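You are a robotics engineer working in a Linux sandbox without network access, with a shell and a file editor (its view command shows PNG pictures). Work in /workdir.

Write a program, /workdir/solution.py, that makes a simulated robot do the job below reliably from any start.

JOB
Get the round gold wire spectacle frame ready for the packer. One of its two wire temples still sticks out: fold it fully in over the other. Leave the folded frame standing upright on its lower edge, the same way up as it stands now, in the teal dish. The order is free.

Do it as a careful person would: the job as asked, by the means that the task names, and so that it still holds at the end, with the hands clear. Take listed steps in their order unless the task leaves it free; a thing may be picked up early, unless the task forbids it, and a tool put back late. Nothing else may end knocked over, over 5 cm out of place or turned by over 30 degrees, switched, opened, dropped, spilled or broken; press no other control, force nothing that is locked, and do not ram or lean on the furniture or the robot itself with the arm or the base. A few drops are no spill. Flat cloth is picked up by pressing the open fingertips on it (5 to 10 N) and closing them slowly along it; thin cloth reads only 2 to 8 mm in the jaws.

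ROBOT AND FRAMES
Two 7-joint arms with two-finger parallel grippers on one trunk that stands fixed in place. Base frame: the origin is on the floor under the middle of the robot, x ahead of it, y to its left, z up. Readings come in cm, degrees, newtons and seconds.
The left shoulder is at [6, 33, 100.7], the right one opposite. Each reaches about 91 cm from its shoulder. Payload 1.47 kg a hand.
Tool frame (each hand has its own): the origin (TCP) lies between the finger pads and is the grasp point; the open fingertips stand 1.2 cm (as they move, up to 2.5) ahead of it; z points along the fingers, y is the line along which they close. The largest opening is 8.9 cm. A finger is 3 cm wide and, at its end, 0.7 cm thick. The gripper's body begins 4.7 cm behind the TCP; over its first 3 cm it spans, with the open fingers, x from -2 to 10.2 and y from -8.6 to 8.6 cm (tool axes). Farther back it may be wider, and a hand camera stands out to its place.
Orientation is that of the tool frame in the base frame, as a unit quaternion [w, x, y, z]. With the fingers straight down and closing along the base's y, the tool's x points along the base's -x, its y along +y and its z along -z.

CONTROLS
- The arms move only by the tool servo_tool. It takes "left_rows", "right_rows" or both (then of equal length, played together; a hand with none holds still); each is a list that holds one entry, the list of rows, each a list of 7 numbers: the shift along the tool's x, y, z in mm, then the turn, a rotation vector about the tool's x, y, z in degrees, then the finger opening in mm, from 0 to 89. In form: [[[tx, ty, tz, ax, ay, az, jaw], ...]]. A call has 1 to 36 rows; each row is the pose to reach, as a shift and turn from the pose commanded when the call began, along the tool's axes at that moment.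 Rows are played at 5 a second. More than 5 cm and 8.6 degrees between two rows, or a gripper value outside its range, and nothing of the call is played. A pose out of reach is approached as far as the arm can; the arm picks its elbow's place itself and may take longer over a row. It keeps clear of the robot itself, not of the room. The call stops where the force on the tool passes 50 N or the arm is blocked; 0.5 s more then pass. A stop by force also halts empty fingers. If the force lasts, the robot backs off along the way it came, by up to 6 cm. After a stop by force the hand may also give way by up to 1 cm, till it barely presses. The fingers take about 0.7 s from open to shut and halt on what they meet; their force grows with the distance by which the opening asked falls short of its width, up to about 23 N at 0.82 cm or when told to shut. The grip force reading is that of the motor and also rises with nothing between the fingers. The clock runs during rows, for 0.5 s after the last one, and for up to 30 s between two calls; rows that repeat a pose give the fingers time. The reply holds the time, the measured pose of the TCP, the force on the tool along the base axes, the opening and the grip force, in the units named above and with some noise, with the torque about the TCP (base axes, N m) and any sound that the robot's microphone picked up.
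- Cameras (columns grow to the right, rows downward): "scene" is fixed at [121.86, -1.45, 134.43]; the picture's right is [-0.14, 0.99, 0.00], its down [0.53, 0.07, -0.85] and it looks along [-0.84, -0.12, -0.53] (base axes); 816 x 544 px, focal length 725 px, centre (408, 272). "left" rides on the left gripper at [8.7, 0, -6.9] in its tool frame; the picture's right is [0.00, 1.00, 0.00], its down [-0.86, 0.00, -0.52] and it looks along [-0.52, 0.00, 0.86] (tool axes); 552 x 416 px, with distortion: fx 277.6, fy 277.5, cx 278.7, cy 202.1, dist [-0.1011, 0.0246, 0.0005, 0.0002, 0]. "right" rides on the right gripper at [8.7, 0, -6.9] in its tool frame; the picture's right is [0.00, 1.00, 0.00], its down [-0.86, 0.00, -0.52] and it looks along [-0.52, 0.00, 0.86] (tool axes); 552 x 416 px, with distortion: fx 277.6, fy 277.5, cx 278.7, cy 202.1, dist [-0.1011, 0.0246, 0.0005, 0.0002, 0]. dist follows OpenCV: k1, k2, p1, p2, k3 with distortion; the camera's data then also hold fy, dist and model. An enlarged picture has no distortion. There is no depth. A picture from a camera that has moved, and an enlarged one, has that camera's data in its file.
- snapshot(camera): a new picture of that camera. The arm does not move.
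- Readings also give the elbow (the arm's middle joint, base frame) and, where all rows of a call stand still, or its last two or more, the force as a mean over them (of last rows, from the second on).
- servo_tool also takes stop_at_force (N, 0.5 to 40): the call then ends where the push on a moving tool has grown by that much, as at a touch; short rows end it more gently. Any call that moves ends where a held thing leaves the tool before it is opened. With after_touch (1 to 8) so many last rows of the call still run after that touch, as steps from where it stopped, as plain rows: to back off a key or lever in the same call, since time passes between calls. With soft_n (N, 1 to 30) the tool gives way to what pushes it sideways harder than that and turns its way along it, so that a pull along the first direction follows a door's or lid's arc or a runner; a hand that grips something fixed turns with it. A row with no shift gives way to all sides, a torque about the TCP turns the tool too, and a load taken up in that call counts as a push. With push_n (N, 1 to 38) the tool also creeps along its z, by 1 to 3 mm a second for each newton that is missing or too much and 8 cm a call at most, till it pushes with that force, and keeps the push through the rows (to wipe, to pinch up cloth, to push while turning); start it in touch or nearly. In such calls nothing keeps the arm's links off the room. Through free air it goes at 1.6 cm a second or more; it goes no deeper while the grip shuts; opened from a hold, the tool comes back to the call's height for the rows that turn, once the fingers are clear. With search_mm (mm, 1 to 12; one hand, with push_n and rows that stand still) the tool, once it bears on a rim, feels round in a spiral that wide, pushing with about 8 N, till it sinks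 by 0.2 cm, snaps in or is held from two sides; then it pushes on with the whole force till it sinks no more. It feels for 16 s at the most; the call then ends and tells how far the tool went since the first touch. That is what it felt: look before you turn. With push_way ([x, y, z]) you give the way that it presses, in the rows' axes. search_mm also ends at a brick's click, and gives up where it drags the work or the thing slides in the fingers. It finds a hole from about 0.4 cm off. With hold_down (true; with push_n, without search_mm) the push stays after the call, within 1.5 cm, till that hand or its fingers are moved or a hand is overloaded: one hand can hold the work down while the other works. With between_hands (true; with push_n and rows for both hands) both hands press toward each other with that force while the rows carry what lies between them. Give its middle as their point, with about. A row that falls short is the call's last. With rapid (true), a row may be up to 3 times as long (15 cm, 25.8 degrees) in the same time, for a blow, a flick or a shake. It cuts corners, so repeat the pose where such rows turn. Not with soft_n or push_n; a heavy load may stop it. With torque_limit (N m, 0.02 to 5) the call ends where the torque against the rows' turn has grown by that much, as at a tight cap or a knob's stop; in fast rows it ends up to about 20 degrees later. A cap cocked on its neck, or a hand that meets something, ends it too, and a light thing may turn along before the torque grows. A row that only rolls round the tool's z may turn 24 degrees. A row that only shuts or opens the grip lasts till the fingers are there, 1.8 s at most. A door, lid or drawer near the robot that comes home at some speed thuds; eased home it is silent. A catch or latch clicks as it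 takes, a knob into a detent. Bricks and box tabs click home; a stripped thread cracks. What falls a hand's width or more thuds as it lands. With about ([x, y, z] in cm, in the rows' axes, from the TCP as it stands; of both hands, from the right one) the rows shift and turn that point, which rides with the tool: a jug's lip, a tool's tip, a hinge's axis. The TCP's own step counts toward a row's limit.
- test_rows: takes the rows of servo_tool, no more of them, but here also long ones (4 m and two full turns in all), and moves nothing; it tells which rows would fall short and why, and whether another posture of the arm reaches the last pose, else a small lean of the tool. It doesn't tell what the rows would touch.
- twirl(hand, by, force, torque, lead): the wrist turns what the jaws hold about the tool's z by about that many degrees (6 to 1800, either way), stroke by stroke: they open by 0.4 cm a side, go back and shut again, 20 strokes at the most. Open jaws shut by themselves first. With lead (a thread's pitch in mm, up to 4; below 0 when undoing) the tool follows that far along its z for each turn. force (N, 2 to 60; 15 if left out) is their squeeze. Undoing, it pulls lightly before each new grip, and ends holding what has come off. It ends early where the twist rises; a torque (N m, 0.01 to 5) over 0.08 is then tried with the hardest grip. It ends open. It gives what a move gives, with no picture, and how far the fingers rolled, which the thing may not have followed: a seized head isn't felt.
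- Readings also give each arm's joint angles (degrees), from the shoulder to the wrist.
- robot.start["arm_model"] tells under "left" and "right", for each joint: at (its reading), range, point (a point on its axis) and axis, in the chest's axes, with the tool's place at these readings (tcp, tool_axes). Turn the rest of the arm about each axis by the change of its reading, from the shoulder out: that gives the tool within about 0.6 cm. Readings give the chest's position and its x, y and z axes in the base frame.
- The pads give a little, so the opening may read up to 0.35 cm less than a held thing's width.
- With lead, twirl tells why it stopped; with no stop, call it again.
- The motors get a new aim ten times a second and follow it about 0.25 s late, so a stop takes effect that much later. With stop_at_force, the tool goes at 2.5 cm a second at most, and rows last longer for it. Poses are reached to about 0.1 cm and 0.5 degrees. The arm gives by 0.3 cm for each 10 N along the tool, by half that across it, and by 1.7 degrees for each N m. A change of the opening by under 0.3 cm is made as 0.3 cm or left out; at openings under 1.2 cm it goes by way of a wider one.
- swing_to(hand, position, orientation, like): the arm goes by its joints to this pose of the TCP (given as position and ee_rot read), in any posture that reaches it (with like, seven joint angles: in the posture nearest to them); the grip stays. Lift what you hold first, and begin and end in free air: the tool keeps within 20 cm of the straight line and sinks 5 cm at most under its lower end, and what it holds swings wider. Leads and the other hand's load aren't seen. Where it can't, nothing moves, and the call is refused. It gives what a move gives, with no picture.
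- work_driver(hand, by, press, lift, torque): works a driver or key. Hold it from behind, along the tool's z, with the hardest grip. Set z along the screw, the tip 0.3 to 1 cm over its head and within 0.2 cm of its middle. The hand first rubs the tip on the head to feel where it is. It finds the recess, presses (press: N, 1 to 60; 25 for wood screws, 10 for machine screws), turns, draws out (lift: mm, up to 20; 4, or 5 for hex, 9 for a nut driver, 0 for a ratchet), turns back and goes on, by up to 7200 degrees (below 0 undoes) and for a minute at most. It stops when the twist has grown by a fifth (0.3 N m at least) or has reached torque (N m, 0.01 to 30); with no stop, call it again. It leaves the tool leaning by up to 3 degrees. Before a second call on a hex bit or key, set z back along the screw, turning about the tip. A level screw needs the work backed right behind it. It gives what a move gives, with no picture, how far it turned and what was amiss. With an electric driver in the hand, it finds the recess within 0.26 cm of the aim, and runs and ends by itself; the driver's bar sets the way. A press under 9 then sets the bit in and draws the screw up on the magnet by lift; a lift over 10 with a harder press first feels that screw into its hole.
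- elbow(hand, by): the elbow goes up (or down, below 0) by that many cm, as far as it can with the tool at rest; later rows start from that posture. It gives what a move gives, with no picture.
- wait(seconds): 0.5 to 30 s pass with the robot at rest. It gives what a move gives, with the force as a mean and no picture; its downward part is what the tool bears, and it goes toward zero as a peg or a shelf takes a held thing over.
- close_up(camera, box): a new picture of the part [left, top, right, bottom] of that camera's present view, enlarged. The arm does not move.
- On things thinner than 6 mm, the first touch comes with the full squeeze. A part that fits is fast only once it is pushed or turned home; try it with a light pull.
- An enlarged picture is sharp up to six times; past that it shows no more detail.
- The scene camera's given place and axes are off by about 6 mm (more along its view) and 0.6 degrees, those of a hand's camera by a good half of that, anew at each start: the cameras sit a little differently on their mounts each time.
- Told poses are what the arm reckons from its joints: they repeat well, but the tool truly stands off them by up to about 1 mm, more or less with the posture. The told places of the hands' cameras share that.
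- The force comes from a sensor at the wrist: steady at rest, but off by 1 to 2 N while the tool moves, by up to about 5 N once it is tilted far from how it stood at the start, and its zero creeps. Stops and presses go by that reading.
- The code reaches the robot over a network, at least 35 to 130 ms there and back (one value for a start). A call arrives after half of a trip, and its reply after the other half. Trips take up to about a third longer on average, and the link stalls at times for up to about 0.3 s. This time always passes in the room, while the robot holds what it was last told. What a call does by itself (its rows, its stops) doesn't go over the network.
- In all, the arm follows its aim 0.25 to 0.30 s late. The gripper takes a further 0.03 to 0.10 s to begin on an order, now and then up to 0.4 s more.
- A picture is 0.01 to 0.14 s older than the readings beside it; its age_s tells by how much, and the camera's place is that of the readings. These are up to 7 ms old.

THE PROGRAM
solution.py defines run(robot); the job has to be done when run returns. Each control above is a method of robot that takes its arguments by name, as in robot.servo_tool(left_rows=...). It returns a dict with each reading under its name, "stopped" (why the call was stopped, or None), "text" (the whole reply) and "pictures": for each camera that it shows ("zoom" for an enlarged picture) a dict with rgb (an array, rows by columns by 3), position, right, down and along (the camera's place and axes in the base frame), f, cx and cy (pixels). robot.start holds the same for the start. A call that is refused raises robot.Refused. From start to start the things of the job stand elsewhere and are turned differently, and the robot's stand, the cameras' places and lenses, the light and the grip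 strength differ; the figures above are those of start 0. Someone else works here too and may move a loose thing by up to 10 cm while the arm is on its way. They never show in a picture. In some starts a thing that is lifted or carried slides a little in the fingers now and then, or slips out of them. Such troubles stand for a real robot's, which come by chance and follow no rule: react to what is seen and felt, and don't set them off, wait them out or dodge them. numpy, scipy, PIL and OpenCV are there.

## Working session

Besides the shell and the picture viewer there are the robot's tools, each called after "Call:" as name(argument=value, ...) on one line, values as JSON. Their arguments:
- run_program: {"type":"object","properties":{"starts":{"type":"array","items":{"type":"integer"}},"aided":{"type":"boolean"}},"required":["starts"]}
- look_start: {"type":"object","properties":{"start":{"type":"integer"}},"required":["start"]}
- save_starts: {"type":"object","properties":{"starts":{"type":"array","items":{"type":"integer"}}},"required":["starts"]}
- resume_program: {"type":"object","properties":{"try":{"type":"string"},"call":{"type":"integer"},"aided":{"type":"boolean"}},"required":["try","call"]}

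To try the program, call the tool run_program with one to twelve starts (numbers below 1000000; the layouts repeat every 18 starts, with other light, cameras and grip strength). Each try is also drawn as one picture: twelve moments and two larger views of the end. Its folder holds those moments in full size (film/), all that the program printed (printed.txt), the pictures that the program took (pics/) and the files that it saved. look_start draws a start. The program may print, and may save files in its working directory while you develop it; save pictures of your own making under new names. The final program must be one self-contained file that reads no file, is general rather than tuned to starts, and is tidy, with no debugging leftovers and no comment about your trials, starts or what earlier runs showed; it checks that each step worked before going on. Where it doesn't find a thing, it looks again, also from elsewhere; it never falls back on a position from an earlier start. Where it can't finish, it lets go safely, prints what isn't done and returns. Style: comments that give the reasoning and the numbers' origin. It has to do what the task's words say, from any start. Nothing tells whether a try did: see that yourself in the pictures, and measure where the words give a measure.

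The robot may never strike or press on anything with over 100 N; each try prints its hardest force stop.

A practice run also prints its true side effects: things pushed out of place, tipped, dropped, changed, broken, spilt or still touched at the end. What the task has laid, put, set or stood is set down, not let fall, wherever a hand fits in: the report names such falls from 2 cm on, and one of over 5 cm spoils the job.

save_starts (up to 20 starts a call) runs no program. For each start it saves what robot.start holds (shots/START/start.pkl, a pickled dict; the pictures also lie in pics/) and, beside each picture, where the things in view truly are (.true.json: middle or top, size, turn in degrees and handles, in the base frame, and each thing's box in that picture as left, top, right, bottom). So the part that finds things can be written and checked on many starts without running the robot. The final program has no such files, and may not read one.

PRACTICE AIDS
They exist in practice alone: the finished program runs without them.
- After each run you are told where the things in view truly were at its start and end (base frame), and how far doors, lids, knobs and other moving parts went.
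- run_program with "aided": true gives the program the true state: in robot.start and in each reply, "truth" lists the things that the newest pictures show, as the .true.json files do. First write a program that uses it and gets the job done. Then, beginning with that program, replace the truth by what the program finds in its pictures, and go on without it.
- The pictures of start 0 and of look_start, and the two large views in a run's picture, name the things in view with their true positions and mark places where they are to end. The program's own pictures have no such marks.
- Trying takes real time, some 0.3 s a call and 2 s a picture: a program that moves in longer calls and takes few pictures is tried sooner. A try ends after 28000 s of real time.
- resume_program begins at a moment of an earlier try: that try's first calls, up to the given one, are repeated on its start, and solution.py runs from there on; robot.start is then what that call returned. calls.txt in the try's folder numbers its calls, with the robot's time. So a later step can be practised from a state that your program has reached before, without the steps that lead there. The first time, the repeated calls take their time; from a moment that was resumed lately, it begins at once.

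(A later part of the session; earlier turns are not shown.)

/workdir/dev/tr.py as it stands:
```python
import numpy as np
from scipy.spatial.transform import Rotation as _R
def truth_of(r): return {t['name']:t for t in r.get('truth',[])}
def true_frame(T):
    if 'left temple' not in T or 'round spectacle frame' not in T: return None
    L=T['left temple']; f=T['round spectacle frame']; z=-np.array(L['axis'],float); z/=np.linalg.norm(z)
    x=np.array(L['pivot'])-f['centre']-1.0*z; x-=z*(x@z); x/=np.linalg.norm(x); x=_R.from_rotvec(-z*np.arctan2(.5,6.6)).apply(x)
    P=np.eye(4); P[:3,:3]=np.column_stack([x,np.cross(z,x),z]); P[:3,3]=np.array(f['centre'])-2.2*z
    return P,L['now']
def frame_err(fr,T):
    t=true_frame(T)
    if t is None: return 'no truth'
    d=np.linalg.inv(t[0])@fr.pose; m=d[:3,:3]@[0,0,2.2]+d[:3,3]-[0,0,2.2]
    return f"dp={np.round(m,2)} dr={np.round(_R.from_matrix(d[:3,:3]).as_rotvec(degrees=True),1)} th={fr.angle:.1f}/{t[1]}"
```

```bash
cd /workdir; grep -E "  [lr] n=|CHOOSE|SETB|REFU" runs/015_start53/log.txt | cut -c1-92 | head -42
```

```text
[ 105.3 #7]   l n=5 [40.29, 36.07, 111.23] w=8.89 F=1 q=18 -17 -50 120 42 100 -125 fr=[ 63.1
[ 109.6 #8]   r n=18 [50.75, -17.93, 102.54] w=8.89 F=1 q=-20 -31 48 152 45 5 -7 fr=[ 63.1 -
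[ 109.6 #11] CHOOSE left lens-1 tilt-45 flip+1 open30 c2.7 [(20, 1), (30, 1), (37, 1)] folds
[ 118.1 #12]   r n=18 [40.46, -51.99, 111.22] w=8.89 F=1 q=68 -32 -104 93 24 109 -121 fr=[ 6
[ 121.8 #13]   l n=15 [53.47, -9.64, 89.19] w=8.89 F=1 q=64 32 -16 94 147 -16 -126 fr=[ 63.1
[ 123.3 #14]   l n=4 [53.45, -9.57, 99.87] w=8.89 F=0 q=51 26 0 82 151 -33 -139 fr=[ 63.1 -1
[ 128.0 #15]   l n=swing_to [53.44, -9.62, 99.94] w=8.89 F=1 q=53 10 -13 118 -39 10 48 fr=[ 
[ 129.5 #16]   l n=4 [53.49, -9.73, 89.08] w=8.89 F=1 q=70 26 -37 117 -63 -7 80 fr=[ 63.1 -1
[ 131.5 #20]   l n=2 [53.48, -9.63, 89.23] w=2.95 F=0 q=70 26 -37 117 -64 -6 79 fr=[ 63.1 -1
[ 135.2 #21]   l n=7 [57.83, -12.06, 84.28] w=2.95 F=1 q=63 39 -32 105 -59 -9 78 fr=[ 63.1 -
[ 137.6 #22]   l n=6 [57.86, -12.04, 84.26] w=0.97 F=1 q=62 39 -31 105 -59 -9 78 fr=[ 63.2 -
[ 141.7 #23]   l n=17 [58.87, -9.12, 87.49] w=0.97 F=1 q=-24 63 67 104 -53 19 -17 fr=[ 60.3 
[ 144.2 #30]   l n=3 [58.81, -9.19, 85.56] w=0.97 F=0 q=-22 63 64 104 -56 16 -17 fr=[ 60.3 -
[ 147.6 #31]   l n=25 [58.9, -9.31, 84.33] w=0.97 F=1 q=-21 65 63 103 -59 15 -16 fr=[ 60.4 -
[ 148.7 #32]   l n=2 [58.88, -9.26, 84.69] w=0.97 F=1 q=-22 64 63 104 -58 15 -16 fr=[ 60.3 -
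[ 156.4 #33]   r n=35 [68.55, -25.89, 91.06] w=8.89 F=0 q=-2 39 2 72 19 75 69 fr=[ 60.4 -15.
[ 159.1 #40]   r n=2 [68.53, -25.9, 91.02] w=0.0 F=0 q=-2 39 2 72 19 75 69 fr=[ 60.4 -15.1  
[ 160.1 #41]   r n=2 [68.29, -25.96, 90.97] w=0.0 F=0 q=-2 38 2 74 20 74 69 fr=[ 60.4 -15.1 
[ 163.8 #42]   r n=7 [67.71, -23.57, 84.47] w=0.0 F=1 q=0 40 2 81 21 64 67 fr=[ 60.4 -15.1  
[ 169.1 #43]   r n=23 [64.69, -16.59, 84.57] w=0.0 F=1 q=6 35 4 90 22 58 72 fr=[ 60.4 -15.1 
[ 172.1 #44]   r n=21 [63.29, -16.33, 84.49] w=0.0 F=1 q=6 33 4 94 22 56 72 fr=[ 60.2 -15.2 
[ 173.2 #45]   r n=2 [63.98, -16.18, 84.49] w=0.0 F=0 q=6 34 4 92 22 57 72 fr=[ 60.2 -15.2  
[ 175.3 #46]   r n=7 [64.49, -18.56, 91.12] w=0.0 F=1 q=4 30 3 87 21 66 73 fr=[ 60.2 -15.2  
[ 176.9 #47]   r n=2 [64.48, -18.54, 91.11] w=8.89 F=1 q=4 30 3 87 21 67 73 fr=[ 60.2 -15.2 
[ 185.5 #54]   r n=35 [40.27, -52.02, 111.26] w=8.89 F=1 q=65 -44 -92 94 15 105 -112 fr=[ 60
[ 185.5 #58] CHOOSE left lens-1 tilt-45 flip+1 open30 c2.7 [(20, 1), (30, 1), (37, 1)] folds
[ 192.0 #59]   l n=26 [66.7, 12.58, 87.47] w=0.97 F=1 q=-50 76 80 99 -43 44 -52 fr=[67.5  6.
[ 195.1 #69]   l n=3 [66.6, 12.67, 85.77] w=0.97 F=0 q=-50 78 79 100 -46 41 -53 fr=[67.6  6.
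[ 198.2 #70]   l n=25 [66.66, 12.58, 84.71] w=0.97 F=1 q=-50 79 78 100 -46 40 -53 fr=[67.7  
[ 199.4 #71]   l n=2 [66.66, 12.58, 84.71] w=1.44 F=1 q=-50 79 78 100 -46 40 -53 fr=[67.7  6
[ 202.3 #72]   l n=11 [65.55, 17.52, 89.62] w=1.44 F=1 q=-58 75 83 104 -42 46 -56 fr=[67.7  
[ 203.8 #73]   l n=4 [60.56, 17.54, 99.92] w=8.89 F=1 q=-68 69 96 111 -37 52 -50 fr=[67.7  6
[ 205.7 #74]   l n=6 [53.29, 30.07, 111.18] w=8.89 F=1 q=-84 83 112 108 -24 74 -65 fr=[67.7 
[ 206.8 #75]   l n=2 [53.31, 30.03, 111.16] w=8.89 F=1 q=-84 83 112 108 -24 74 -65 fr=[67.7 
[ 207.9 #76]   r n=2 [40.28, -52.01, 111.26] w=8.89 F=1 q=65 -44 -92 94 15 105 -112 fr=[67.7
[ 209.5 #77]   r n=5 [53.34, -45.88, 111.14] w=8.89 F=1 q=91 -47 -100 84 15 94 -104 fr=[67.7
[ 210.6 #78]   r n=2 [53.29, -46.25, 111.16] w=8.89 F=1 q=91 -48 -100 83 15 95 -104 fr=[67.7
```

Call:
run_program(starts=[1007,2024,3041,4058,5075,6092,7109,8126,9143,10160,11177,12194], aided=true)

```text
start 1007: the program ran to its end; ended at 189 s after 146 calls; force stops 0; side effects: none; picture: runs/016_start1007/film.png
truly, at the start (base frame, cm): left temple middle [52.0, -19.6, 72.0], turned to 90.0 degrees (shut 8.0, open 90.0); round spectacle frame middle [58.6, -22.1, 80.5], turned 142.0 degrees; washed dish middle [68.0, 7.0, 81.1], turned 0.0 degrees; right temple middle [57.0, -21.2, 80.1], turned to -0.0 degrees (shut 0.0, open 90.0); glasses case lid middle [66.0, -45.0, 84.8], turned to -0.0 degrees (shut 0.0, open 100.0)
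truly, at the end (base frame, cm): left temple middle [67.0, 7.2, 82.8], turned to 8.0 degrees (shut 8.0, open 90.0); round spectacle frame middle [65.7, 5.2, 82.6], turned -79.0 degrees; washed dish middle [68.0, 7.0, 81.1], turned 0.0 degrees; glasses case lid middle [66.0, -45.0, 84.8], turned to -0.0 degrees (shut 0.0, open 100.0); glasses case middle [66.0, -45.0, 81.4], turned -90.0 degrees; parts scale power switch middle [78.2, 35.0, 83.5], turned to -0.0 degrees (shut 0.0, open 20.0); parts scale tare button middle [78.3, 15.5, 84.5], slid to -0.0 (shut 0.0, open 0.4); right temple middle [66.5, 3.6, 82.8], turned to 0.0 degrees (shut 0.0, open 90.0)
truly, parts that move: left temple turns from 8 (shut) to 90 (open) degrees: 90 at the start, 8 to 90 on the way, 8 at the end; right temple turns from 0 (shut) to 90 (open) degrees: -0 at the start, -0 to 0.5 on the way, 0 at the end; glasses case lid turns from 0 (shut) to 100 (open) degrees: -0 at the start, -0 to -0 on the way, -0 at the end; parts scale power switch turns from 0 (shut) to 20 (open) degrees: -0 at the start, -0 to -0 on the way, -0 at the end; parts scale tare button slides from 0 (shut) to 4 (open) mm: -0 at the start, -0 to -0 on the way, -0 at the end; packing bench left drawer slides from 0 (shut) to 340 (open) mm: 0 at the start, 0 to 0 on the way, 0 at the end; bar code reader power switch turns from 0 (shut) to 20 (open) degrees: -0 at the start, -0 to -0 on the way, -0 at the end; parts scale pan slides from -1 (shut) to 12 (open) mm: -0 at the start, -0 to -0 on the way, -0 at the end
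Done: the folded frame stands upright in the dish.

start 2024: the program ran to its end; ended at 112 s after 88 calls; force stops 0; side effects: none; picture: runs/016_start2024/film.png
truly, at the start (base frame, cm): left temple middle [66.4, -4.7, 82.4], turned to 82.7 degrees (shut 8.0, open 90.0); round spectacle frame middle [71.8, -13.6, 82.2], turned 64.0 degrees; washed dish middle [63.2, 7.3, 81.1], turned 1.0 degrees; parts scale tare button middle [73.3, 15.5, 84.5], slid to -0.0 (shut 0.0, open 0.4); glasses case lid middle [61.0, -45.0, 84.8], turned to -0.0 degrees (shut 0.0, open 100.0); right temple middle [72.2, -11.8, 82.4], turned to 0.4 degrees (shut 0.0, open 90.0); glasses case middle [61.0, -45.0, 81.4], turned -90.0 degrees; parts scale power switch middle [73.2, 35.0, 83.5], turned to -0.0 degrees (shut 0.0, open 20.0); white inner box middle [59.0, 10.8, 64.8], turned -90.0 degrees
truly, at the end (base frame, cm): left temple middle [60.5, 5.8, 82.8], turned to 8.0 degrees (shut 8.0, open 90.0); round spectacle frame middle [62.8, 6.1, 82.6], turned 53.0 degrees; washed dish middle [63.2, 7.3, 81.1], turned 1.0 degrees; glasses case lid middle [61.0, -45.0, 84.8], turned to -0.0 degrees (shut 0.0, open 100.0); glasses case middle [61.0, -45.0, 81.4], turned -90.0 degrees; parts scale power switch middle [73.2, 35.0, 83.5], turned to -0.0 degrees (shut 0.0, open 20.0); parts scale tare button middle [73.3, 15.5, 84.5], slid to -0.0 (shut 0.0, open 0.4); right temple middle [63.5, 7.8, 82.8], turned to 0.0 degrees (shut 0.0, open 90.0); label printer power switch middle [85.2, -62.2, 84.1], turned to -0.0 degrees (shut 0.0, open 20.0); parts scale pan middle [92.0, 25.0, 88.8], slid to -0.0 (shut -0.1, open 1.2)
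truly, parts that move: left temple turns from 8 (shut) to 90 (open) degrees: 82.7 at the start, 8 to 82.9 on the way, 8 at the end; parts scale tare button slides from 0 (shut) to 4 (open) mm: -0 at the start, -0 to -0 on the way, -0 at the end; glasses case lid turns from 0 (shut) to 100 (open) degrees: -0 at the start, -0 to -0 on the way, -0 at the end; right temple turns from 0 (shut) to 90 (open) degrees: 0.4 at the start, -0 to 0.4 on the way, 0 at the end; parts scale power switch turns from 0 (shut) to 20 (open) degrees: -0 at the start, -0 to -0 on the way, -0 at the end; label printer power switch turns from 0 (shut) to 20 (open) degrees: -0 at the start, -0 to -0 on the way, -0 at the end; parts scale pan slides from -1 (shut) to 12 (open) mm: -0 at the start, -0 to -0 on the way, -0 at the end; bar code reader power switch turns from 0 (shut) to 20 (open) degrees: -0 at the start, -0 to -0 on the way, -0 at the end
Done: the folded frame stands upright in the dish.

start 3041: the program ran to its end; ended at 195 s after 146 calls; force stops 0; side effects: none; picture: runs/016_start3041/film.png
truly, at the start (base frame, cm): left temple middle [52.0, -19.6, 72.0], turned to 90.0 degrees (shut 8.0, open 90.0); round spectacle frame middle [58.6, -22.1, 80.5], turned 142.0 degrees; washed dish middle [68.0, 7.0, 81.1], turned 0.0 degrees; right temple middle [57.0, -21.2, 80.1], turned to -0.0 degrees (shut 0.0, open 90.0); parts scale tare button middle [78.3, 15.5, 84.5], slid to -0.0 (shut 0.0, open 0.4); white inner box middle [64.0, 10.8, 64.8], turned -90.0 degrees; glasses case lid middle [66.0, -45.0, 84.8], turned to -0.0 degrees (shut 0.0, open 100.0); glasses case middle [66.0, -45.0, 81.4], turned -90.0 degrees
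truly, at the end (base frame, cm): left temple middle [67.7, 7.2, 82.8], turned to 8.0 degrees (shut 8.0, open 90.0); round spectacle frame middle [67.1, 4.9, 82.6], turned -60.0 degrees; washed dish middle [68.0, 7.0, 81.1], turned 0.0 degrees; glasses case lid middle [66.0, -45.0, 84.8], turned to -0.0 degrees (shut 0.0, open 100.0); glasses case middle [66.0, -45.0, 81.4], turned -90.0 degrees; parts scale power switch middle [78.2, 35.0, 83.5], turned to -0.0 degrees (shut 0.0, open 20.0); parts scale tare button middle [78.3, 15.5, 84.5], slid to -0.0 (shut 0.0, open 0.4); right temple middle [68.4, 3.6, 82.8], turned to 0.0 degrees (shut 0.0, open 90.0)
truly, parts that move: left temple turns from 8 (shut) to 90 (open) degrees: 90 at the start, 8 to 90 on the way, 8 at the end; right temple turns from 0 (shut) to 90 (open) degrees: -0 at the start, -0 to 0.6 on the way, 0 at the end; parts scale tare button slides from 0 (shut) to 4 (open) mm: -0 at the start, -0 to -0 on the way, -0 at the end; glasses case lid turns from 0 (shut) to 100 (open) degrees: -0 at the start, -0 to -0 on the way, -0 at the end; parts scale power switch turns from 0 (shut) to 20 (open) degrees: -0 at the start, -0 to -0 on the way, -0 at the end; bar code reader power switch turns from 0 (shut) to 20 (open) degrees: -0 at the start, -0 to -0 on the way, -0 at the end; packing bench left drawer slides from 0 (shut) to 340 (open) mm: 0 at the start, 0 to 0 on the way, 0 at the end; label printer power switch turns from 0 (shut) to 20 (open) degrees: -0 at the start, -0 to -0 on the way, -0 at the end
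Done: the folded frame stands upright in the dish.

start 4058: the program ran to its end; ended at 157 s after 114 calls; force stops 0; side effects: none; picture: runs/016_start4058/film.png
truly, at the start (base frame, cm): left temple middle [66.4, -4.7, 82.4], turned to 82.7 degrees (shut 8.0, open 90.0); round spectacle frame middle [71.8, -13.6, 82.2], turned 64.0 degrees; washed dish middle [63.2, 7.3, 81.1], turned 1.0 degrees; glasses case lid middle [61.0, -45.0, 84.8], turned to -0.0 degrees (shut 0.0, open 100.0); glasses case middle [61.0, -45.0, 81.4], turned -90.0 degrees; right temple middle [72.2, -11.8, 82.4], turned to 0.4 degrees (shut 0.0, open 90.0); parts scale tare button middle [73.3, 15.5, 84.5], slid to -0.0 (shut 0.0, open 0.4)
truly, at the end (base frame, cm): left temple middle [64.6, 8.0, 82.8], turned to 8.0 degrees (shut 8.0, open 90.0); round spectacle frame middle [63.7, 5.8, 82.6], turned -68.0 degrees; washed dish middle [63.2, 7.3, 81.1], turned 1.0 degrees; glasses case lid middle [61.0, -45.0, 84.8], turned to -0.0 degrees (shut 0.0, open 100.0); glasses case middle [61.0, -45.0, 81.4], turned -90.0 degrees; parts scale power switch middle [73.2, 35.0, 83.5], turned to -0.0 degrees (shut 0.0, open 20.0); parts scale tare button middle [73.3, 15.5, 84.5], slid to -0.0 (shut 0.0, open 0.4); right temple middle [64.8, 4.3, 82.8], turned to 0.0 degrees (shut 0.0, open 90.0); label printer power switch middle [85.2, -62.2, 84.1], turned to -0.0 degrees (shut 0.0, open 20.0); parts scale pan middle [92.0, 25.0, 88.8], slid to -0.0 (shut -0.1, open 1.2)
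truly, parts that move: left temple turns from 8 (shut) to 90 (open) degrees: 82.7 at the start, 8 to 83.6 on the way, 8 at the end; glasses case lid turns from 0 (shut) to 100 (open) degrees: -0 at the start, -0 to -0 on the way, -0 at the end; right temple turns from 0 (shut) to 90 (open) degrees: 0.4 at the start, -0 to 0.4 on the way, 0 at the end; parts scale tare button slides from 0 (shut) to 4 (open) mm: -0 at the start, -0 to -0 on the way, -0 at the end; parts scale power switch turns from 0 (shut) to 20 (open) degrees: -0 at the start, -0 to -0 on the way, -0 at the end; label printer power switch turns from 0 (shut) to 20 (open) degrees: -0 at the start, -0 to -0 on the way, -0 at the end; bar code reader power switch turns from 0 (shut) to 20 (open) degrees: -0 at the start, -0 to -0 on the way, -0 at the end; packing bench left drawer slides from 0 (shut) to 340 (open) mm: 0 at the start, 0 to 0 on the way, 0 at the end
Done: the folded frame stands upright in the dish.

start 5075: the program ran to its end; ended at 202 s after 149 calls; force stops 0; side effects: none; picture: runs/016_start5075/film.png
truly, at the start (base frame, cm): left temple middle [52.0, -19.6, 72.0], turned to 90.0 degrees (shut 8.0, open 90.0); round spectacle frame middle [58.6, -22.1, 80.5], turned 142.0 degrees; washed dish middle [68.0, 7.0, 81.1], turned 0.0 degrees; right temple middle [57.0, -21.2, 80.1], turned to -0.0 degrees (shut 0.0, open 90.0); glasses case lid middle [66.0, -45.0, 84.8], turned to -0.0 degrees (shut 0.0, open 100.0); glasses case middle [66.0, -45.0, 81.4], turned -90.0 degrees
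truly, at the end (base frame, cm): left temple middle [69.3, 8.8, 82.8], turned to 8.0 degrees (shut 8.0, open 90.0); round spectacle frame middle [67.9, 6.9, 82.6], turned -84.0 degrees; washed dish middle [68.5, 8.8, 81.1], turned -1.0 degrees; glasses case lid middle [66.0, -45.0, 84.8], turned to -0.0 degrees (shut 0.0, open 100.0); glasses case middle [66.0, -45.0, 81.4], turned -90.0 degrees; parts scale power switch middle [78.2, 35.0, 83.5], turned to -0.0 degrees (shut 0.0, open 20.0); parts scale tare button middle [78.3, 15.5, 84.5], slid to -0.0 (shut 0.0, open 0.4); right temple middle [68.5, 5.2, 82.8], turned to 0.0 degrees (shut 0.0, open 90.0)
truly, parts that move: left temple turns from 8 (shut) to 90 (open) degrees: 90 at the start, 8 to 90 on the way, 8 at the end; right temple turns from 0 (shut) to 90 (open) degrees: -0 at the start, -0 to 0.5 on the way, 0 at the end; glasses case lid turns from 0 (shut) to 100 (open) degrees: -0 at the start, -0 to -0 on the way, -0 at the end; parts scale tare button slides from 0 (shut) to 4 (open) mm: -0 at the start, -0 to -0 on the way, -0 at the end; parts scale power switch turns from 0 (shut) to 20 (open) degrees: -0 at the start, -0 to -0 on the way, -0 at the end; label printer power switch turns from 0 (shut) to 20 (open) degrees: -0 at the start, -0 to -0 on the way, -0 at the end; bar code reader power switch turns from 0 (shut) to 20 (open) degrees: -0 at the start, -0 to -0 on the way, -0 at the end; packing bench left drawer slides from 0 (shut) to 340 (open) mm: 0 at the start, 0 to 0 on the way, 0 at the end
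Done: the folded frame stands upright in the dish.

start 6092: the program ran to its end; ended at 171 s after 116 calls; force stops 0; side effects: none; picture: runs/016_start6092/film.png
truly, at the start (base frame, cm): left temple middle [66.4, -4.7, 82.4], turned to 82.7 degrees (shut 8.0, open 90.0); round spectacle frame middle [71.8, -13.6, 82.2], turned 64.0 degrees; washed dish middle [63.2, 7.3, 81.1], turned 1.0 degrees; glasses case lid middle [61.0, -45.0, 84.8], turned to -0.0 degrees (shut 0.0, open 100.0); glasses case middle [61.0, -45.0, 81.4], turned -90.0 degrees; right temple middle [72.2, -11.8, 82.4], turned to 0.4 degrees (shut 0.0, open 90.0); parts scale tare button middle [73.3, 15.5, 84.5], slid to -0.0 (shut 0.0, open 0.4)
truly, at the end (base frame, cm): left temple middle [63.2, 8.3, 82.8], turned to 8.0 degrees (shut 8.0, open 90.0); round spectacle frame middle [62.3, 6.1, 82.6], turned -69.0 degrees; washed dish middle [63.2, 7.3, 81.1], turned 1.0 degrees; glasses case lid middle [61.0, -45.0, 84.8], turned to -0.0 degrees (shut 0.0, open 100.0); glasses case middle [61.0, -45.0, 81.4], turned -90.0 degrees; parts scale power switch middle [73.2, 35.0, 83.5], turned to -0.0 degrees (shut 0.0, open 20.0); parts scale tare button middle [73.3, 15.5, 84.5], slid to -0.0 (shut 0.0, open 0.4); right temple middle [63.4, 4.7, 82.8], turned to 0.0 degrees (shut 0.0, open 90.0); label printer power switch middle [85.2, -62.2, 84.1], turned to -0.0 degrees (shut 0.0, open 20.0); parts scale pan middle [92.0, 25.0, 88.8], slid to -0.0 (shut -0.1, open 1.2)
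truly, parts that move: left temple turns from 8 (shut) to 90 (open) degrees: 82.7 at the start, 8 to 86.9 on the way, 8 at the end; glasses case lid turns from 0 (shut) to 100 (open) degrees: -0 at the start, -0 to -0 on the way, -0 at the end; right temple turns from 0 (shut) to 90 (open) degrees: 0.4 at the start, -0 to 0.4 on the way, 0 at the end; parts scale tare button slides from 0 (shut) to 4 (open) mm: -0 at the start, -0 to -0 on the way, -0 at the end; parts scale power switch turns from 0 (shut) to 20 (open) degrees: -0 at the start, -0 to -0 on the way, -0 at the end; label printer power switch turns from 0 (shut) to 20 (open) degrees: -0 at the start, -0 to -0 on the way, -0 at the end; bar code reader power switch turns from 0 (shut) to 20 (open) degrees: -0 at the start, -0 to -0 on the way, -0 at the end; packing bench left drawer slides from 0 (shut) to 340 (open) mm: 0 at the start, 0 to 0 on the way, 0 at the end
Done: the folded frame stands upright in the dish.

start 7109: the program ran to its end; ended at 188 s after 146 calls; force stops 0; side effects: none; picture: runs/016_start7109/film.png
truly, at the start (base frame, cm): left temple middle [52.0, -19.6, 72.0], turned to 90.0 degrees (shut 8.0, open 90.0); round spectacle frame middle [58.6, -22.1, 80.5], turned 142.0 degrees; washed dish middle [68.0, 7.0, 81.1], turned 0.0 degrees; right temple middle [57.0, -21.2, 80.1], turned to -0.0 degrees (shut 0.0, open 90.0); parts scale tare button middle [78.3, 15.5, 84.5], slid to -0.0 (shut 0.0, open 0.4); white inner box middle [64.0, 10.8, 64.8], turned -90.0 degrees; glasses case lid middle [66.0, -45.0, 84.8], turned to -0.0 degrees (shut 0.0, open 100.0)
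truly, at the end (base frame, cm): left temple middle [67.7, 8.2, 82.8], turned to 8.0 degrees (shut 8.0, open 90.0); round spectacle frame middle [66.7, 6.1, 82.6], turned -70.0 degrees; washed dish middle [68.0, 7.0, 81.1], turned 0.0 degrees; glasses case lid middle [66.0, -45.0, 84.8], turned to -0.0 degrees (shut 0.0, open 100.0); glasses case middle [66.0, -45.0, 81.4], turned -90.0 degrees; parts scale power switch middle [78.2, 35.0, 83.5], turned to -0.0 degrees (shut 0.0, open 20.0); parts scale tare button middle [78.3, 15.5, 84.5], slid to -0.0 (shut 0.0, open 0.4); right temple middle [67.8, 4.6, 82.8], turned to 0.0 degrees (shut 0.0, open 90.0)
truly, parts that move: left temple turns from 8 (shut) to 90 (open) degrees: 90 at the start, 8 to 90 on the way, 8 at the end; right temple turns from 0 (shut) to 90 (open) degrees: -0 at the start, -0 to 0.6 on the way, 0 at the end; parts scale tare button slides from 0 (shut) to 4 (open) mm: -0 at the start, -0 to -0 on the way, -0 at the end; glasses case lid turns from 0 (shut) to 100 (open) degrees: -0 at the start, -0 to -0 on the way, -0 at the end; parts scale power switch turns from 0 (shut) to 20 (open) degrees: -0 at the start, -0 to -0 on the way, -0 at the end; packing bench left drawer slides from 0 (shut) to 340 (open) mm: 0 at the start, 0 to 0 on the way, 0 at the end; parts scale pan slides from -1 (shut) to 12 (open) mm: -0 at the start, -0 to -0 on the way, -0 at the end
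Done: the folded frame stands upright in the dish.

start 8126: the program ran to its end; ended at 161 s after 118 calls; force stops 0; side effects: none; picture: runs/016_start8126/film.png
truly, at the start (base frame, cm): left temple middle [66.4, -4.7, 82.4], turned to 82.7 degrees (shut 8.0, open 90.0); round spectacle frame middle [71.8, -13.6, 82.2], turned 64.0 degrees; washed dish middle [63.2, 7.3, 81.1], turned 1.0 degrees; glasses case lid middle [61.0, -45.0, 84.8], turned to -0.0 degrees (shut 0.0, open 100.0); glasses case middle [61.0, -45.0, 81.4], turned -90.0 degrees; right temple middle [72.2, -11.8, 82.4], turned to 0.4 degrees (shut 0.0, open 90.0); parts scale tare button middle [73.3, 15.5, 84.5], slid to -0.0 (shut 0.0, open 0.4)
truly, at the end (base frame, cm): left temple middle [63.7, 8.1, 82.8], turned to 8.0 degrees (shut 8.0, open 90.0); round spectacle frame middle [63.0, 5.9, 82.6], turned -65.0 degrees; washed dish middle [63.2, 7.3, 81.1], turned 1.0 degrees; glasses case lid middle [61.0, -45.0, 84.8], turned to -0.0 degrees (shut 0.0, open 100.0); glasses case middle [61.0, -45.0, 81.4], turned -90.0 degrees; parts scale power switch middle [73.2, 35.0, 83.5], turned to -0.0 degrees (shut 0.0, open 20.0); parts scale tare button middle [73.3, 15.5, 84.5], slid to -0.0 (shut 0.0, open 0.4); right temple middle [64.2, 4.5, 82.8], turned to 0.0 degrees (shut 0.0, open 90.0); label printer power switch middle [85.2, -62.2, 84.1], turned to -0.0 degrees (shut 0.0, open 20.0); parts scale pan middle [92.0, 25.0, 88.8], slid to -0.0 (shut -0.1, open 1.2)
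truly, parts that move: left temple turns from 8 (shut) to 90 (open) degrees: 82.7 at the start, 8 to 84 on the way, 8 at the end; glasses case lid turns from 0 (shut) to 100 (open) degrees: -0 at the start, -0 to -0 on the way, -0 at the end; right temple turns from 0 (shut) to 90 (open) degrees: 0.4 at the start, -0 to 0.4 on the way, 0 at the end; parts scale tare button slides from 0 (shut) to 4 (open) mm: -0 at the start, -0 to -0 on the way, -0 at the end; parts scale power switch turns from 0 (shut) to 20 (open) degrees: -0 at the start, -0 to -0 on the way, -0 at the end; parts scale pan slides from -1 (shut) to 12 (open) mm: -0 at the start, -0 to -0 on the way, -0 at the end; label printer power switch turns from 0 (shut) to 20 (open) degrees: -0 at the start, -0 to -0 on the way, -0 at the end; bar code reader power switch turns from 0 (shut) to 20 (open) degrees: -0 at the start, -0 to -0 on the way, -0 at the end
Done: the folded frame stands upright in the dish.

start 9143: the program ran to its end; ended at 194 s after 150 calls; force stops 0; side effects: none; picture: runs/016_start9143/film.png
truly, at the start (base frame, cm): left temple middle [52.0, -19.6, 72.0], turned to 90.0 degrees (shut 8.0, open 90.0); round spectacle frame middle [58.6, -22.1, 80.5], turned 142.0 degrees; washed dish middle [68.0, 7.0, 81.1], turned 0.0 degrees; right temple middle [57.0, -21.2, 80.1], turned to -0.0 degrees (shut 0.0, open 90.0); glasses case lid middle [66.0, -45.0, 84.8], turned to -0.0 degrees (shut 0.0, open 100.0); glasses case middle [66.0, -45.0, 81.4], turned -90.0 degrees; parts scale tare button middle [78.3, 15.5, 84.5], slid to -0.0 (shut 0.0, open 0.4); white inner box middle [64.0, 10.8, 64.8], turned -90.0 degrees
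truly, at the end (base frame, cm): left temple middle [69.2, 10.5, 82.8], turned to 8.0 degrees (shut 8.0, open 90.0); round spectacle frame middle [68.2, 8.4, 82.6], turned -73.0 degrees; washed dish middle [68.0, 7.0, 81.1], turned 0.0 degrees; glasses case lid middle [66.0, -45.0, 84.8], turned to -0.0 degrees (shut 0.0, open 100.0); glasses case middle [66.0, -45.0, 81.4], turned -90.0 degrees; parts scale power switch middle [78.2, 35.0, 83.5], turned to -0.0 degrees (shut 0.0, open 20.0); parts scale tare button middle [78.3, 15.5, 84.5], slid to -0.0 (shut 0.0, open 0.4); right temple middle [69.2, 6.8, 82.8], turned to 0.0 degrees (shut 0.0, open 90.0)
truly, parts that move: left temple turns from 8 (shut) to 90 (open) degrees: 90 at the start, 8 to 90 on the way, 8 at the end; right temple turns from 0 (shut) to 90 (open) degrees: -0 at the start, -0 to 0.7 on the way, 0 at the end; glasses case lid turns from 0 (shut) to 100 (open) degrees: -0 at the start, -0 to -0 on the way, -0 at the end; parts scale tare button slides from 0 (shut) to 4 (open) mm: -0 at the start, -0 to -0 on the way, -0 at the end; parts scale power switch turns from 0 (shut) to 20 (open) degrees: -0 at the start, -0 to -0 on the way, -0 at the end; packing bench left drawer slides from 0 (shut) to 340 (open) mm: 0 at the start, 0 to 0 on the way, 0 at the end; parts scale pan slides from -1 (shut) to 12 (open) mm: -0 at the start, -0 to -0 on the way, -0 at the end; bar code reader power switch turns from 0 (shut) to 20 (open) degrees: -0 at the start, -0 to -0 on the way, -0 at the end
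Done: the folded frame stands upright in the dish.

start 10160: the program ran to its end; ended at 110 s after 86 calls; force stops 0; side effects: none; picture: runs/016_start10160/film.png
truly, at the start (base frame, cm): left temple middle [66.4, -4.7, 82.4], turned to 82.7 degrees (shut 8.0, open 90.0); round spectacle frame middle [71.8, -13.6, 82.2], turned 64.0 degrees; washed dish middle [63.2, 7.3, 81.1], turned 1.0 degrees; parts scale tare button middle [73.3, 15.5, 84.5], slid to -0.0 (shut 0.0, open 0.4)
truly, at the end (base frame, cm): left temple middle [61.7, 6.2, 82.8], turned to 8.0 degrees (shut 8.0, open 90.0); round spectacle frame middle [63.9, 6.9, 82.6], turned 60.0 degrees; washed dish middle [63.2, 7.3, 81.1], turned 1.0 degrees; glasses case lid middle [61.0, -45.0, 84.8], turned to -0.0 degrees (shut 0.0, open 100.0); glasses case middle [61.0, -45.0, 81.4], turned -90.0 degrees; parts scale power switch middle [73.2, 35.0, 83.5], turned to -0.0 degrees (shut 0.0, open 20.0); parts scale tare button middle [73.3, 15.5, 84.5], slid to -0.0 (shut 0.0, open 0.4); right temple middle [64.4, 8.7, 82.8], turned to 0.0 degrees (shut 0.0, open 90.0); label printer power switch middle [85.2, -62.2, 84.1], turned to -0.0 degrees (shut 0.0, open 20.0); parts scale pan middle [92.0, 25.0, 88.8], slid to -0.0 (shut -0.1, open 1.2)
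truly, parts that move: left temple turns from 8 (shut) to 90 (open) degrees: 82.7 at the start, 8 to 83.5 on the way, 8 at the end; parts scale tare button slides from 0 (shut) to 4 (open) mm: -0 at the start, -0 to -0 on the way, -0 at the end; parts scale power switch turns from 0 (shut) to 20 (open) degrees: -0 at the start, -0 to -0 on the way, -0 at the end; glasses case lid turns from 0 (shut) to 100 (open) degrees: -0 at the start, -0 to -0 on the way, -0 at the end; label printer power switch turns from 0 (shut) to 20 (open) degrees: -0 at the start, -0 to -0 on the way, -0 at the end; right temple turns from 0 (shut) to 90 (open) degrees: 0.4 at the start, -0 to 0.4 on the way, 0 at the end; bar code reader power switch turns from 0 (shut) to 20 (open) degrees: -0 at the start, -0 to -0 on the way, -0 at the end; packing bench left drawer slides from 0 (shut) to 340 (open) mm: 0 at the start, 0 to 0 on the way, 0 at the end
Done: the folded frame stands upright in the dish.

start 11177: the program ran to its end; ended at 198 s after 145 calls; force stops 0; side effects: none; picture: runs/016_start11177/film.png
truly, at the start (base frame, cm): left temple middle [52.1, -19.6, 72.0], turned to 90.0 degrees (shut 8.0, open 90.0); round spectacle frame middle [58.6, -22.1, 80.5], turned 142.0 degrees; washed dish middle [68.0, 7.0, 81.1], turned 0.0 degrees; right temple middle [57.1, -21.2, 80.1], turned to -0.0 degrees (shut 0.0, open 90.0); parts scale tare button middle [78.3, 15.5, 84.5], slid to -0.0 (shut 0.0, open 0.4); glasses case lid middle [66.0, -45.0, 84.8], turned to -0.0 degrees (shut 0.0, open 100.0); glasses case middle [66.0, -45.0, 81.4], turned -90.0 degrees; white inner box middle [64.0, 10.8, 64.8], turned -90.0 degrees
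truly, at the end (base frame, cm): left temple middle [68.9, 7.7, 82.8], turned to 8.0 degrees (shut 8.0, open 90.0); round spectacle frame middle [67.6, 5.7, 82.6], turned -79.0 degrees; washed dish middle [68.0, 7.0, 81.1], turned 0.0 degrees; glasses case lid middle [66.0, -45.0, 84.8], turned to -0.0 degrees (shut 0.0, open 100.0); glasses case middle [66.0, -45.0, 81.4], turned -90.0 degrees; parts scale power switch middle [78.1, 35.0, 83.5], turned to -0.0 degrees (shut 0.0, open 20.0); parts scale tare button middle [78.3, 15.5, 84.5], slid to -0.0 (shut 0.0, open 0.4); right temple middle [68.4, 4.1, 82.8], turned to 0.0 degrees (shut 0.0, open 90.0)
truly, parts that move: left temple turns from 8 (shut) to 90 (open) degrees: 90 at the start, 8 to 90 on the way, 8 at the end; right temple turns from 0 (shut) to 90 (open) degrees: -0 at the start, -0 to 0.8 on the way, 0 at the end; parts scale tare button slides from 0 (shut) to 4 (open) mm: -0 at the start, -0 to -0 on the way, -0 at the end; glasses case lid turns from 0 (shut) to 100 (open) degrees: -0 at the start, -0 to -0 on the way, -0 at the end; parts scale power switch turns from 0 (shut) to 20 (open) degrees: -0 at the start, -0 to -0 on the way, -0 at the end; bar code reader power switch turns from 0 (shut) to 20 (open) degrees: -0 at the start, -0 to -0 on the way, -0 at the end; packing bench left drawer slides from 0 (shut) to 340 (open) mm: 0 at the start, 0 to 0 on the way, 0 at the end; parts scale pan slides from -1 (shut) to 12 (open) mm: -0 at the start, -0 to -0 on the way, -0 at the end
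Done: the folded frame stands upright in the dish.

start 12194: the program ran to its end; ended at 114 s after 88 calls; force stops 0; side effects: none; picture: runs/016_start12194/film.png
truly, at the start (base frame, cm): left temple middle [66.4, -4.7, 82.4], turned to 82.7 degrees (shut 8.0, open 90.0); round spectacle frame middle [71.8, -13.6, 82.2], turned 64.0 degrees; washed dish middle [63.2, 7.3, 81.1], turned 1.0 degrees; glasses case lid middle [61.0, -45.0, 84.8], turned to -0.0 degrees (shut 0.0, open 100.0); glasses case middle [61.0, -45.0, 81.4], turned -90.0 degrees; right temple middle [72.2, -11.8, 82.4], turned to 0.4 degrees (shut 0.0, open 90.0); parts scale tare button middle [73.3, 15.5, 84.5], slid to -0.0 (shut 0.0, open 0.4)
truly, at the end (base frame, cm): left temple middle [62.1, 5.7, 82.8], turned to 8.0 degrees (shut 8.0, open 90.0); round spectacle frame middle [63.9, 7.1, 82.6], turned 81.0 degrees; washed dish middle [63.2, 7.3, 81.1], turned 1.0 degrees; glasses case lid middle [61.0, -45.0, 84.8], turned to -0.0 degrees (shut 0.0, open 100.0); glasses case middle [61.0, -45.0, 81.4], turned -90.0 degrees; parts scale power switch middle [73.2, 35.0, 83.5], turned to -0.0 degrees (shut 0.0, open 20.0); parts scale tare button middle [73.3, 15.5, 84.5], slid to -0.0 (shut 0.0, open 0.4); right temple middle [63.7, 8.9, 82.8], turned to 0.0 degrees (shut 0.0, open 90.0); label printer power switch middle [85.2, -62.2, 84.1], turned to -0.0 degrees (shut 0.0, open 20.0)
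truly, parts that move: left temple turns from 8 (shut) to 90 (open) degrees: 82.7 at the start, 8 to 85.6 on the way, 8 at the end; glasses case lid turns from 0 (shut) to 100 (open) degrees: -0 at the start, -0 to -0 on the way, -0 at the end; right temple turns from 0 (shut) to 90 (open) degrees: 0.4 at the start, -0 to 0.4 on the way, 0 at the end; parts scale tare button slides from 0 (shut) to 4 (open) mm: -0 at the start, -0 to -0 on the way, -0 at the end; parts scale power switch turns from 0 (shut) to 20 (open) degrees: -0 at the start, -0 to -0 on the way, -0 at the end; label printer power switch turns from 0 (shut) to 20 (open) degrees: -0 at the start, -0 to -0 on the way, -0 at the end; bar code reader power switch turns from 0 (shut) to 20 (open) degrees: -0 at the start, -0 to -0 on the way, -0 at the end; packing bench left drawer slides from 0 (shut) to 340 (open) mm: 0 at the start, 0 to 0 on the way, 0 at the end
Done: the folded frame stands upright in the dish.
```

```bash
cd /workdir; cat > dev/dishmoves.py <<'EOF'
import pickle,glob,sys
from tr import *
last=None
for f in sorted(glob.glob(f'/workdir/runs/{sys.argv[1]}/p[0-9]*.pkl')):
    T=truth_of({'truth':pickle.load(open(f,'rb'))['truth'] or []}); d=T.get('washed dish')
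    if d and d['centre']!=last: print(f[-8:],d['centre']); last=d['centre']
EOF
cd dev; python3 dishmoves.py 016_start5075; cd ..;  grep -E "CHOOSE|SETBACK|PUT_DISH|swing" runs/016_start5075/log.txt | cut -c1-170 | uniq -f3; grep -c swing runs/016*/log.txt | tr '\n' ' '; grep -h "IS_GOOD False" runs/016*/log.txt | cut -c15-200 | head -20
```

```text
p003.pkl [68.0, 7.0, 81.1]
p124.pkl [68.5, 8.8, 81.1]
[   9.7 #5] PUT_DISH [68.   6.9 79.4] 1
[  16.9 #12] PUT_DISH [67.9  6.7 79.8] 0
[  16.9 #13] CHOOSE right lens-1 tilt4 flip-1 open58 c0.7 [] folds=False taker=left lens+1 tilt15 flip+1 open31 c1.0 [] stops=3 to [ 67.  -21.6  88.1] yaw 45
[  70.6 #51] CHOOSE left lens+1 tilt15 flip+1 open31 c1.0 [] folds=False taker=None stops=3 to [60.3 27.  83.1] yaw -75
[  95.6 #68] PUT_DISH [68.   6.9 79.4] 1
[ 102.7 #75] PUT_DISH [67.9  6.6 80. ] 0
[ 102.7 #76] CHOOSE left lens-1 tilt-25 flip-1 open31 c0.6 [(20, 1), (30, 1)] folds=True taker=None stops=4 to [ 59.6 -12.   83.2] yaw -105
[ 171.8 #121] PUT_DISH [68.1  7.2 79.8] 1
[ 171.8 #122] CHOOSE left lens-1 tilt-25 flip-1 open31 c0.6 [(20, 1), (30, 1)] folds=False taker=None stops=4 to [67.6  7.2 83. ] yaw -89
[ 177.2 #132] PUT_DISH [68.7  8.6 79.8] -2
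[ 201.3 #146] PUT_DISH [68.5  8.8 79.4] -1
runs/016_start1007/log.txt:0 runs/016_start10160/log.txt:1 runs/016_start11177/log.txt:0 runs/016_start12194/log.txt:0 runs/016_start2024/log.txt:1 runs/016_start3041/log.txt:0 runs/016_start4058/log.txt:0 runs/016_start5075/log.txt:0 runs/016_start6092/log.txt:0 runs/016_start7109/log.txt:0 runs/016_start8126/log.txt:0 runs/016_start9143/log.txt:0 S_GOOD False dp=[-0.23  0.14 -0.14] dr=[-0.1  0.3  0.7] th=89.9/89.9 [('l', 0.79, 0.68), ('r', 0.84, 0.79)]
S_GOOD False dp=[ 0.06 -0.1  -0.13] dr=[ 0.3 -0.3  0.7] th=37.6/37.8 [('l', 0.7, 0.63), ('r', 0.87, 0.94)]
IS_GOOD False dp=[ 0.13 -0.17 -0.09] dr=[ 0.4 -1.   0.2] th=36.8/37.3 [('l', 0.79, 0.65), ('r', 0.95, 0.73), ('s', 0.25, 1.0)]
IS_GOOD False dp=[ 0.47 -0.12  0.03] dr=[-0.4 -3.3  0.4] th=8.5/8.0 [('l', 0.6, 0.61), ('r', 0.9, 0.73)]
S_GOOD False dp=[-0.18  0.06  0.2 ] dr=[0.1 0.  0.2] th=89.6/89.9 [('l', 0.78, 0.61), ('r', 0.8, 0.64), ('s', 0.93, 0.94)]
```

```bash
cd /workdir; sed -n '/#76\] CHOOSE/,/#135\]/p' runs/016_start5075/log.txt | sed -E 's/q=[-0-9 ]*fr/fr/' | grep -v "^\S* *\S* #[0-9]*\] [A-Z_]*$" | cut -c10-200 | tail -28; grep -l "IS_GOOD False" runs/016*/log.txt
```

```text
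84]   l n=35 [60.89, -3.34, 87.96] w=0.97 F=1 fr=[59.6 -8.5 82.9] yaw=-100 tilt=5 th=37.8 tip=[-4.2  0.1  2.8] z=[ 0.42  0.06 -0.9 ]  
85]   l n=4 [60.91, -6.96, 87.87] w=0.97 F=1 fr=[ 59.3 -12.1  82.8] yaw=-103 tilt=5 th=37.8 tip=[-4.3  0.1  2.9] z=[ 0.42  0.06 -0.91]  
91] IS_GOOD False dp=[ 0.06 -0.1  -0.13] dr=[ 0.3 -0.3  0.7] th=37.6/37.8 [('l', 0.7, 0.63), ('r', 0.87, 0.94)]
92]   l n=3 [61.01, -6.98, 86.06] w=0.97 F=1 fr=[ 59.4 -12.1  81. ] yaw=-103 tilt=5 th=37.8 tip=[-4.2  0.1  2.8] z=[ 0.42  0.06 -0.91]  
93]   l n=26 [60.98, -7.01, 85.22] w=0.97 F=1 fr=[ 59.6 -12.3  80.2] yaw=-102 tilt=2 th=37.2 tip=[-4.3  0.1  2.9] z=[ 0.4   0.   -0.92] STOP stopped in row 10 (lhe force on the tool changed b
94]   l n=2 [60.98, -7.01, 85.66] w=0.97 F=1 fr=[ 59.7 -12.3  80.7] yaw=-102 tilt=2 th=37.3 tip=[-4.2  0.   2.9] z=[ 0.39  0.   -0.92]  
95]   r n=35 [58.51, -29.83, 93.13] w=8.89 F=0 fr=[ 59.7 -12.3  80.6] yaw=-102 tilt=2 th=37.3 tip=[-4.2  0.   2.9] z=[ 0.39  0.   -0.92]  
96]   r n=6 [61.14, -26.53, 90.52] w=8.89 F=0 fr=[ 59.7 -12.3  80.6] yaw=-102 tilt=2 th=37.3 tip=[-4.2  0.   2.9] z=[ 0.39  0.   -0.92]  
102] IS_GOOD False dp=[ 0.13 -0.17 -0.09] dr=[ 0.4 -1.   0.2] th=36.8/37.3 [('l', 0.79, 0.65), ('r', 0.95, 0.73), ('s', 0.25, 1.0)]
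103]   r n=2 [61.15, -26.52, 90.51] w=0.0 F=0 fr=[ 59.7 -12.3  80.6] yaw=-102 tilt=2 th=37.3 tip=[-4.2  0.   2.9] z=[ 0.39  0.   -0.92]  
104]   r n=2 [61.15, -26.52, 90.51] w=0.0 F=0 fr=[ 59.7 -12.3  80.6] yaw=-102 tilt=2 th=37.3 tip=[-4.2  0.   2.9] z=[ 0.39  0.   -0.92]  
105]   r n=7 [61.99, -23.11, 84.45] w=0.0 F=1 fr=[ 59.7 -12.3  80.6] yaw=-102 tilt=2 th=37.3 tip=[-4.2  0.   2.9] z=[ 0.39  0.   -0.92]  
106]   r n=23 [62.81, -15.43, 84.49] w=0.0 F=0 fr=[ 59.6 -12.3  80.6] yaw=-102 tilt=2 th=18.8 tip=[-4.3  0.1  2.9] z=[ 0.39  0.   -0.92]  
107]   r n=21 [61.78, -14.62, 84.42] w=0.0 F=0 fr=[ 59.5 -12.1  80.6] yaw=-103 tilt=4 th=8.0 tip=[-4.2  0.1  3. ] z=[ 0.4   0.03 -0.92] STOP stopped in row 12 (rthe force on the tool changed 
108]   r n=2 [62.55, -14.82, 84.39] w=0.0 F=0 fr=[ 59.4 -12.1  80.6] yaw=-103 tilt=4 th=8.0 tip=[-4.2  0.1  2.9] z=[ 0.39  0.04 -0.92]  
109]   r n=7 [61.43, -18.21, 90.51] w=0.0 F=0 fr=[ 59.4 -12.1  80.6] yaw=-103 tilt=4 th=8.0 tip=[-4.1  0.1  2.9] z=[ 0.4   0.04 -0.92]  
110]   r n=2 [61.49, -18.12, 90.53] w=8.89 F=0 fr=[ 59.4 -12.1  80.6] yaw=-103 tilt=4 th=8.0 tip=[-4.2  0.1  2.9] z=[ 0.4   0.04 -0.92]  
116] IS_GOOD False dp=[ 0.47 -0.12  0.03] dr=[-0.4 -3.3  0.4] th=8.5/8.0 [('l', 0.6, 0.61), ('r', 0.9, 0.73)]
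117]   r n=35 [42.86, -47.59, 108.44] w=8.89 F=0 fr=[ 59.4 -12.1  80.6] yaw=-103 tilt=4 th=8.0 tip=[-4.2  0.1  2.9] z=[ 0.4   0.04 -0.92]  
118]   r n=6 [40.32, -52.1, 111.14] w=8.89 F=1 fr=[ 59.4 -12.1  80.6] yaw=-103 tilt=4 th=8.0 tip=[-4.2  0.1  2.9] z=[ 0.39  0.04 -0.92]  
121] PUT_DISH [68.1  7.2 79.8] 1
122] CHOOSE left lens-1 tilt-25 flip-1 open31 c0.6 [(20, 1), (30, 1)] folds=False taker=None stops=4 to [67.6  7.2 83. ] yaw -89
123]   l n=22 [67.51, 12.36, 87.95] w=0.83 F=1 fr=[67.7  6.8 82.4] yaw=-85 tilt=5 th=8.0 tip=[-4.4 -0.   3.4] z=[ 0.41  0.05 -0.91]  
129] IS_GOOD True dp=[-0.01 -0.11 -0.21] dr=[-0.7  0.1  0.1] th=8.0/8.0 [('l', 0.56, 0.85), ('r', 0.79, 0.99), ('s', 0.31, 0.82)]
132] PUT_DISH [68.7  8.6 79.8] -2
133]   l n=3 [67.14, 12.34, 87.25] w=0.83 F=1 fr=[67.8  7.  81.5] yaw=-84 tilt=0 th=8.0 tip=[-4.4  0.1  3.5] z=[ 0.41  0.05 -0.91]  
134]   l n=25 [67.19, 12.3, 86.08] w=0.83 F=1 fr=[67.9  6.9 80.4] yaw=-85 tilt=1 th=8.0 tip=[-4.4 -0.1  3.4] z=[ 0.41  0.07 -0.91] STOP stopped in row 13 (lhe force on the tool changed by as 
135]   l n=2 [67.19, 12.3, 86.07] w=1.4 F=1 fr=[67.9  6.9 80.4] yaw=-85 tilt=1 th=8.0  
runs/016_start11177/log.txt
runs/016_start5075/log.txt
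runs/016_start9143/log.txt
```

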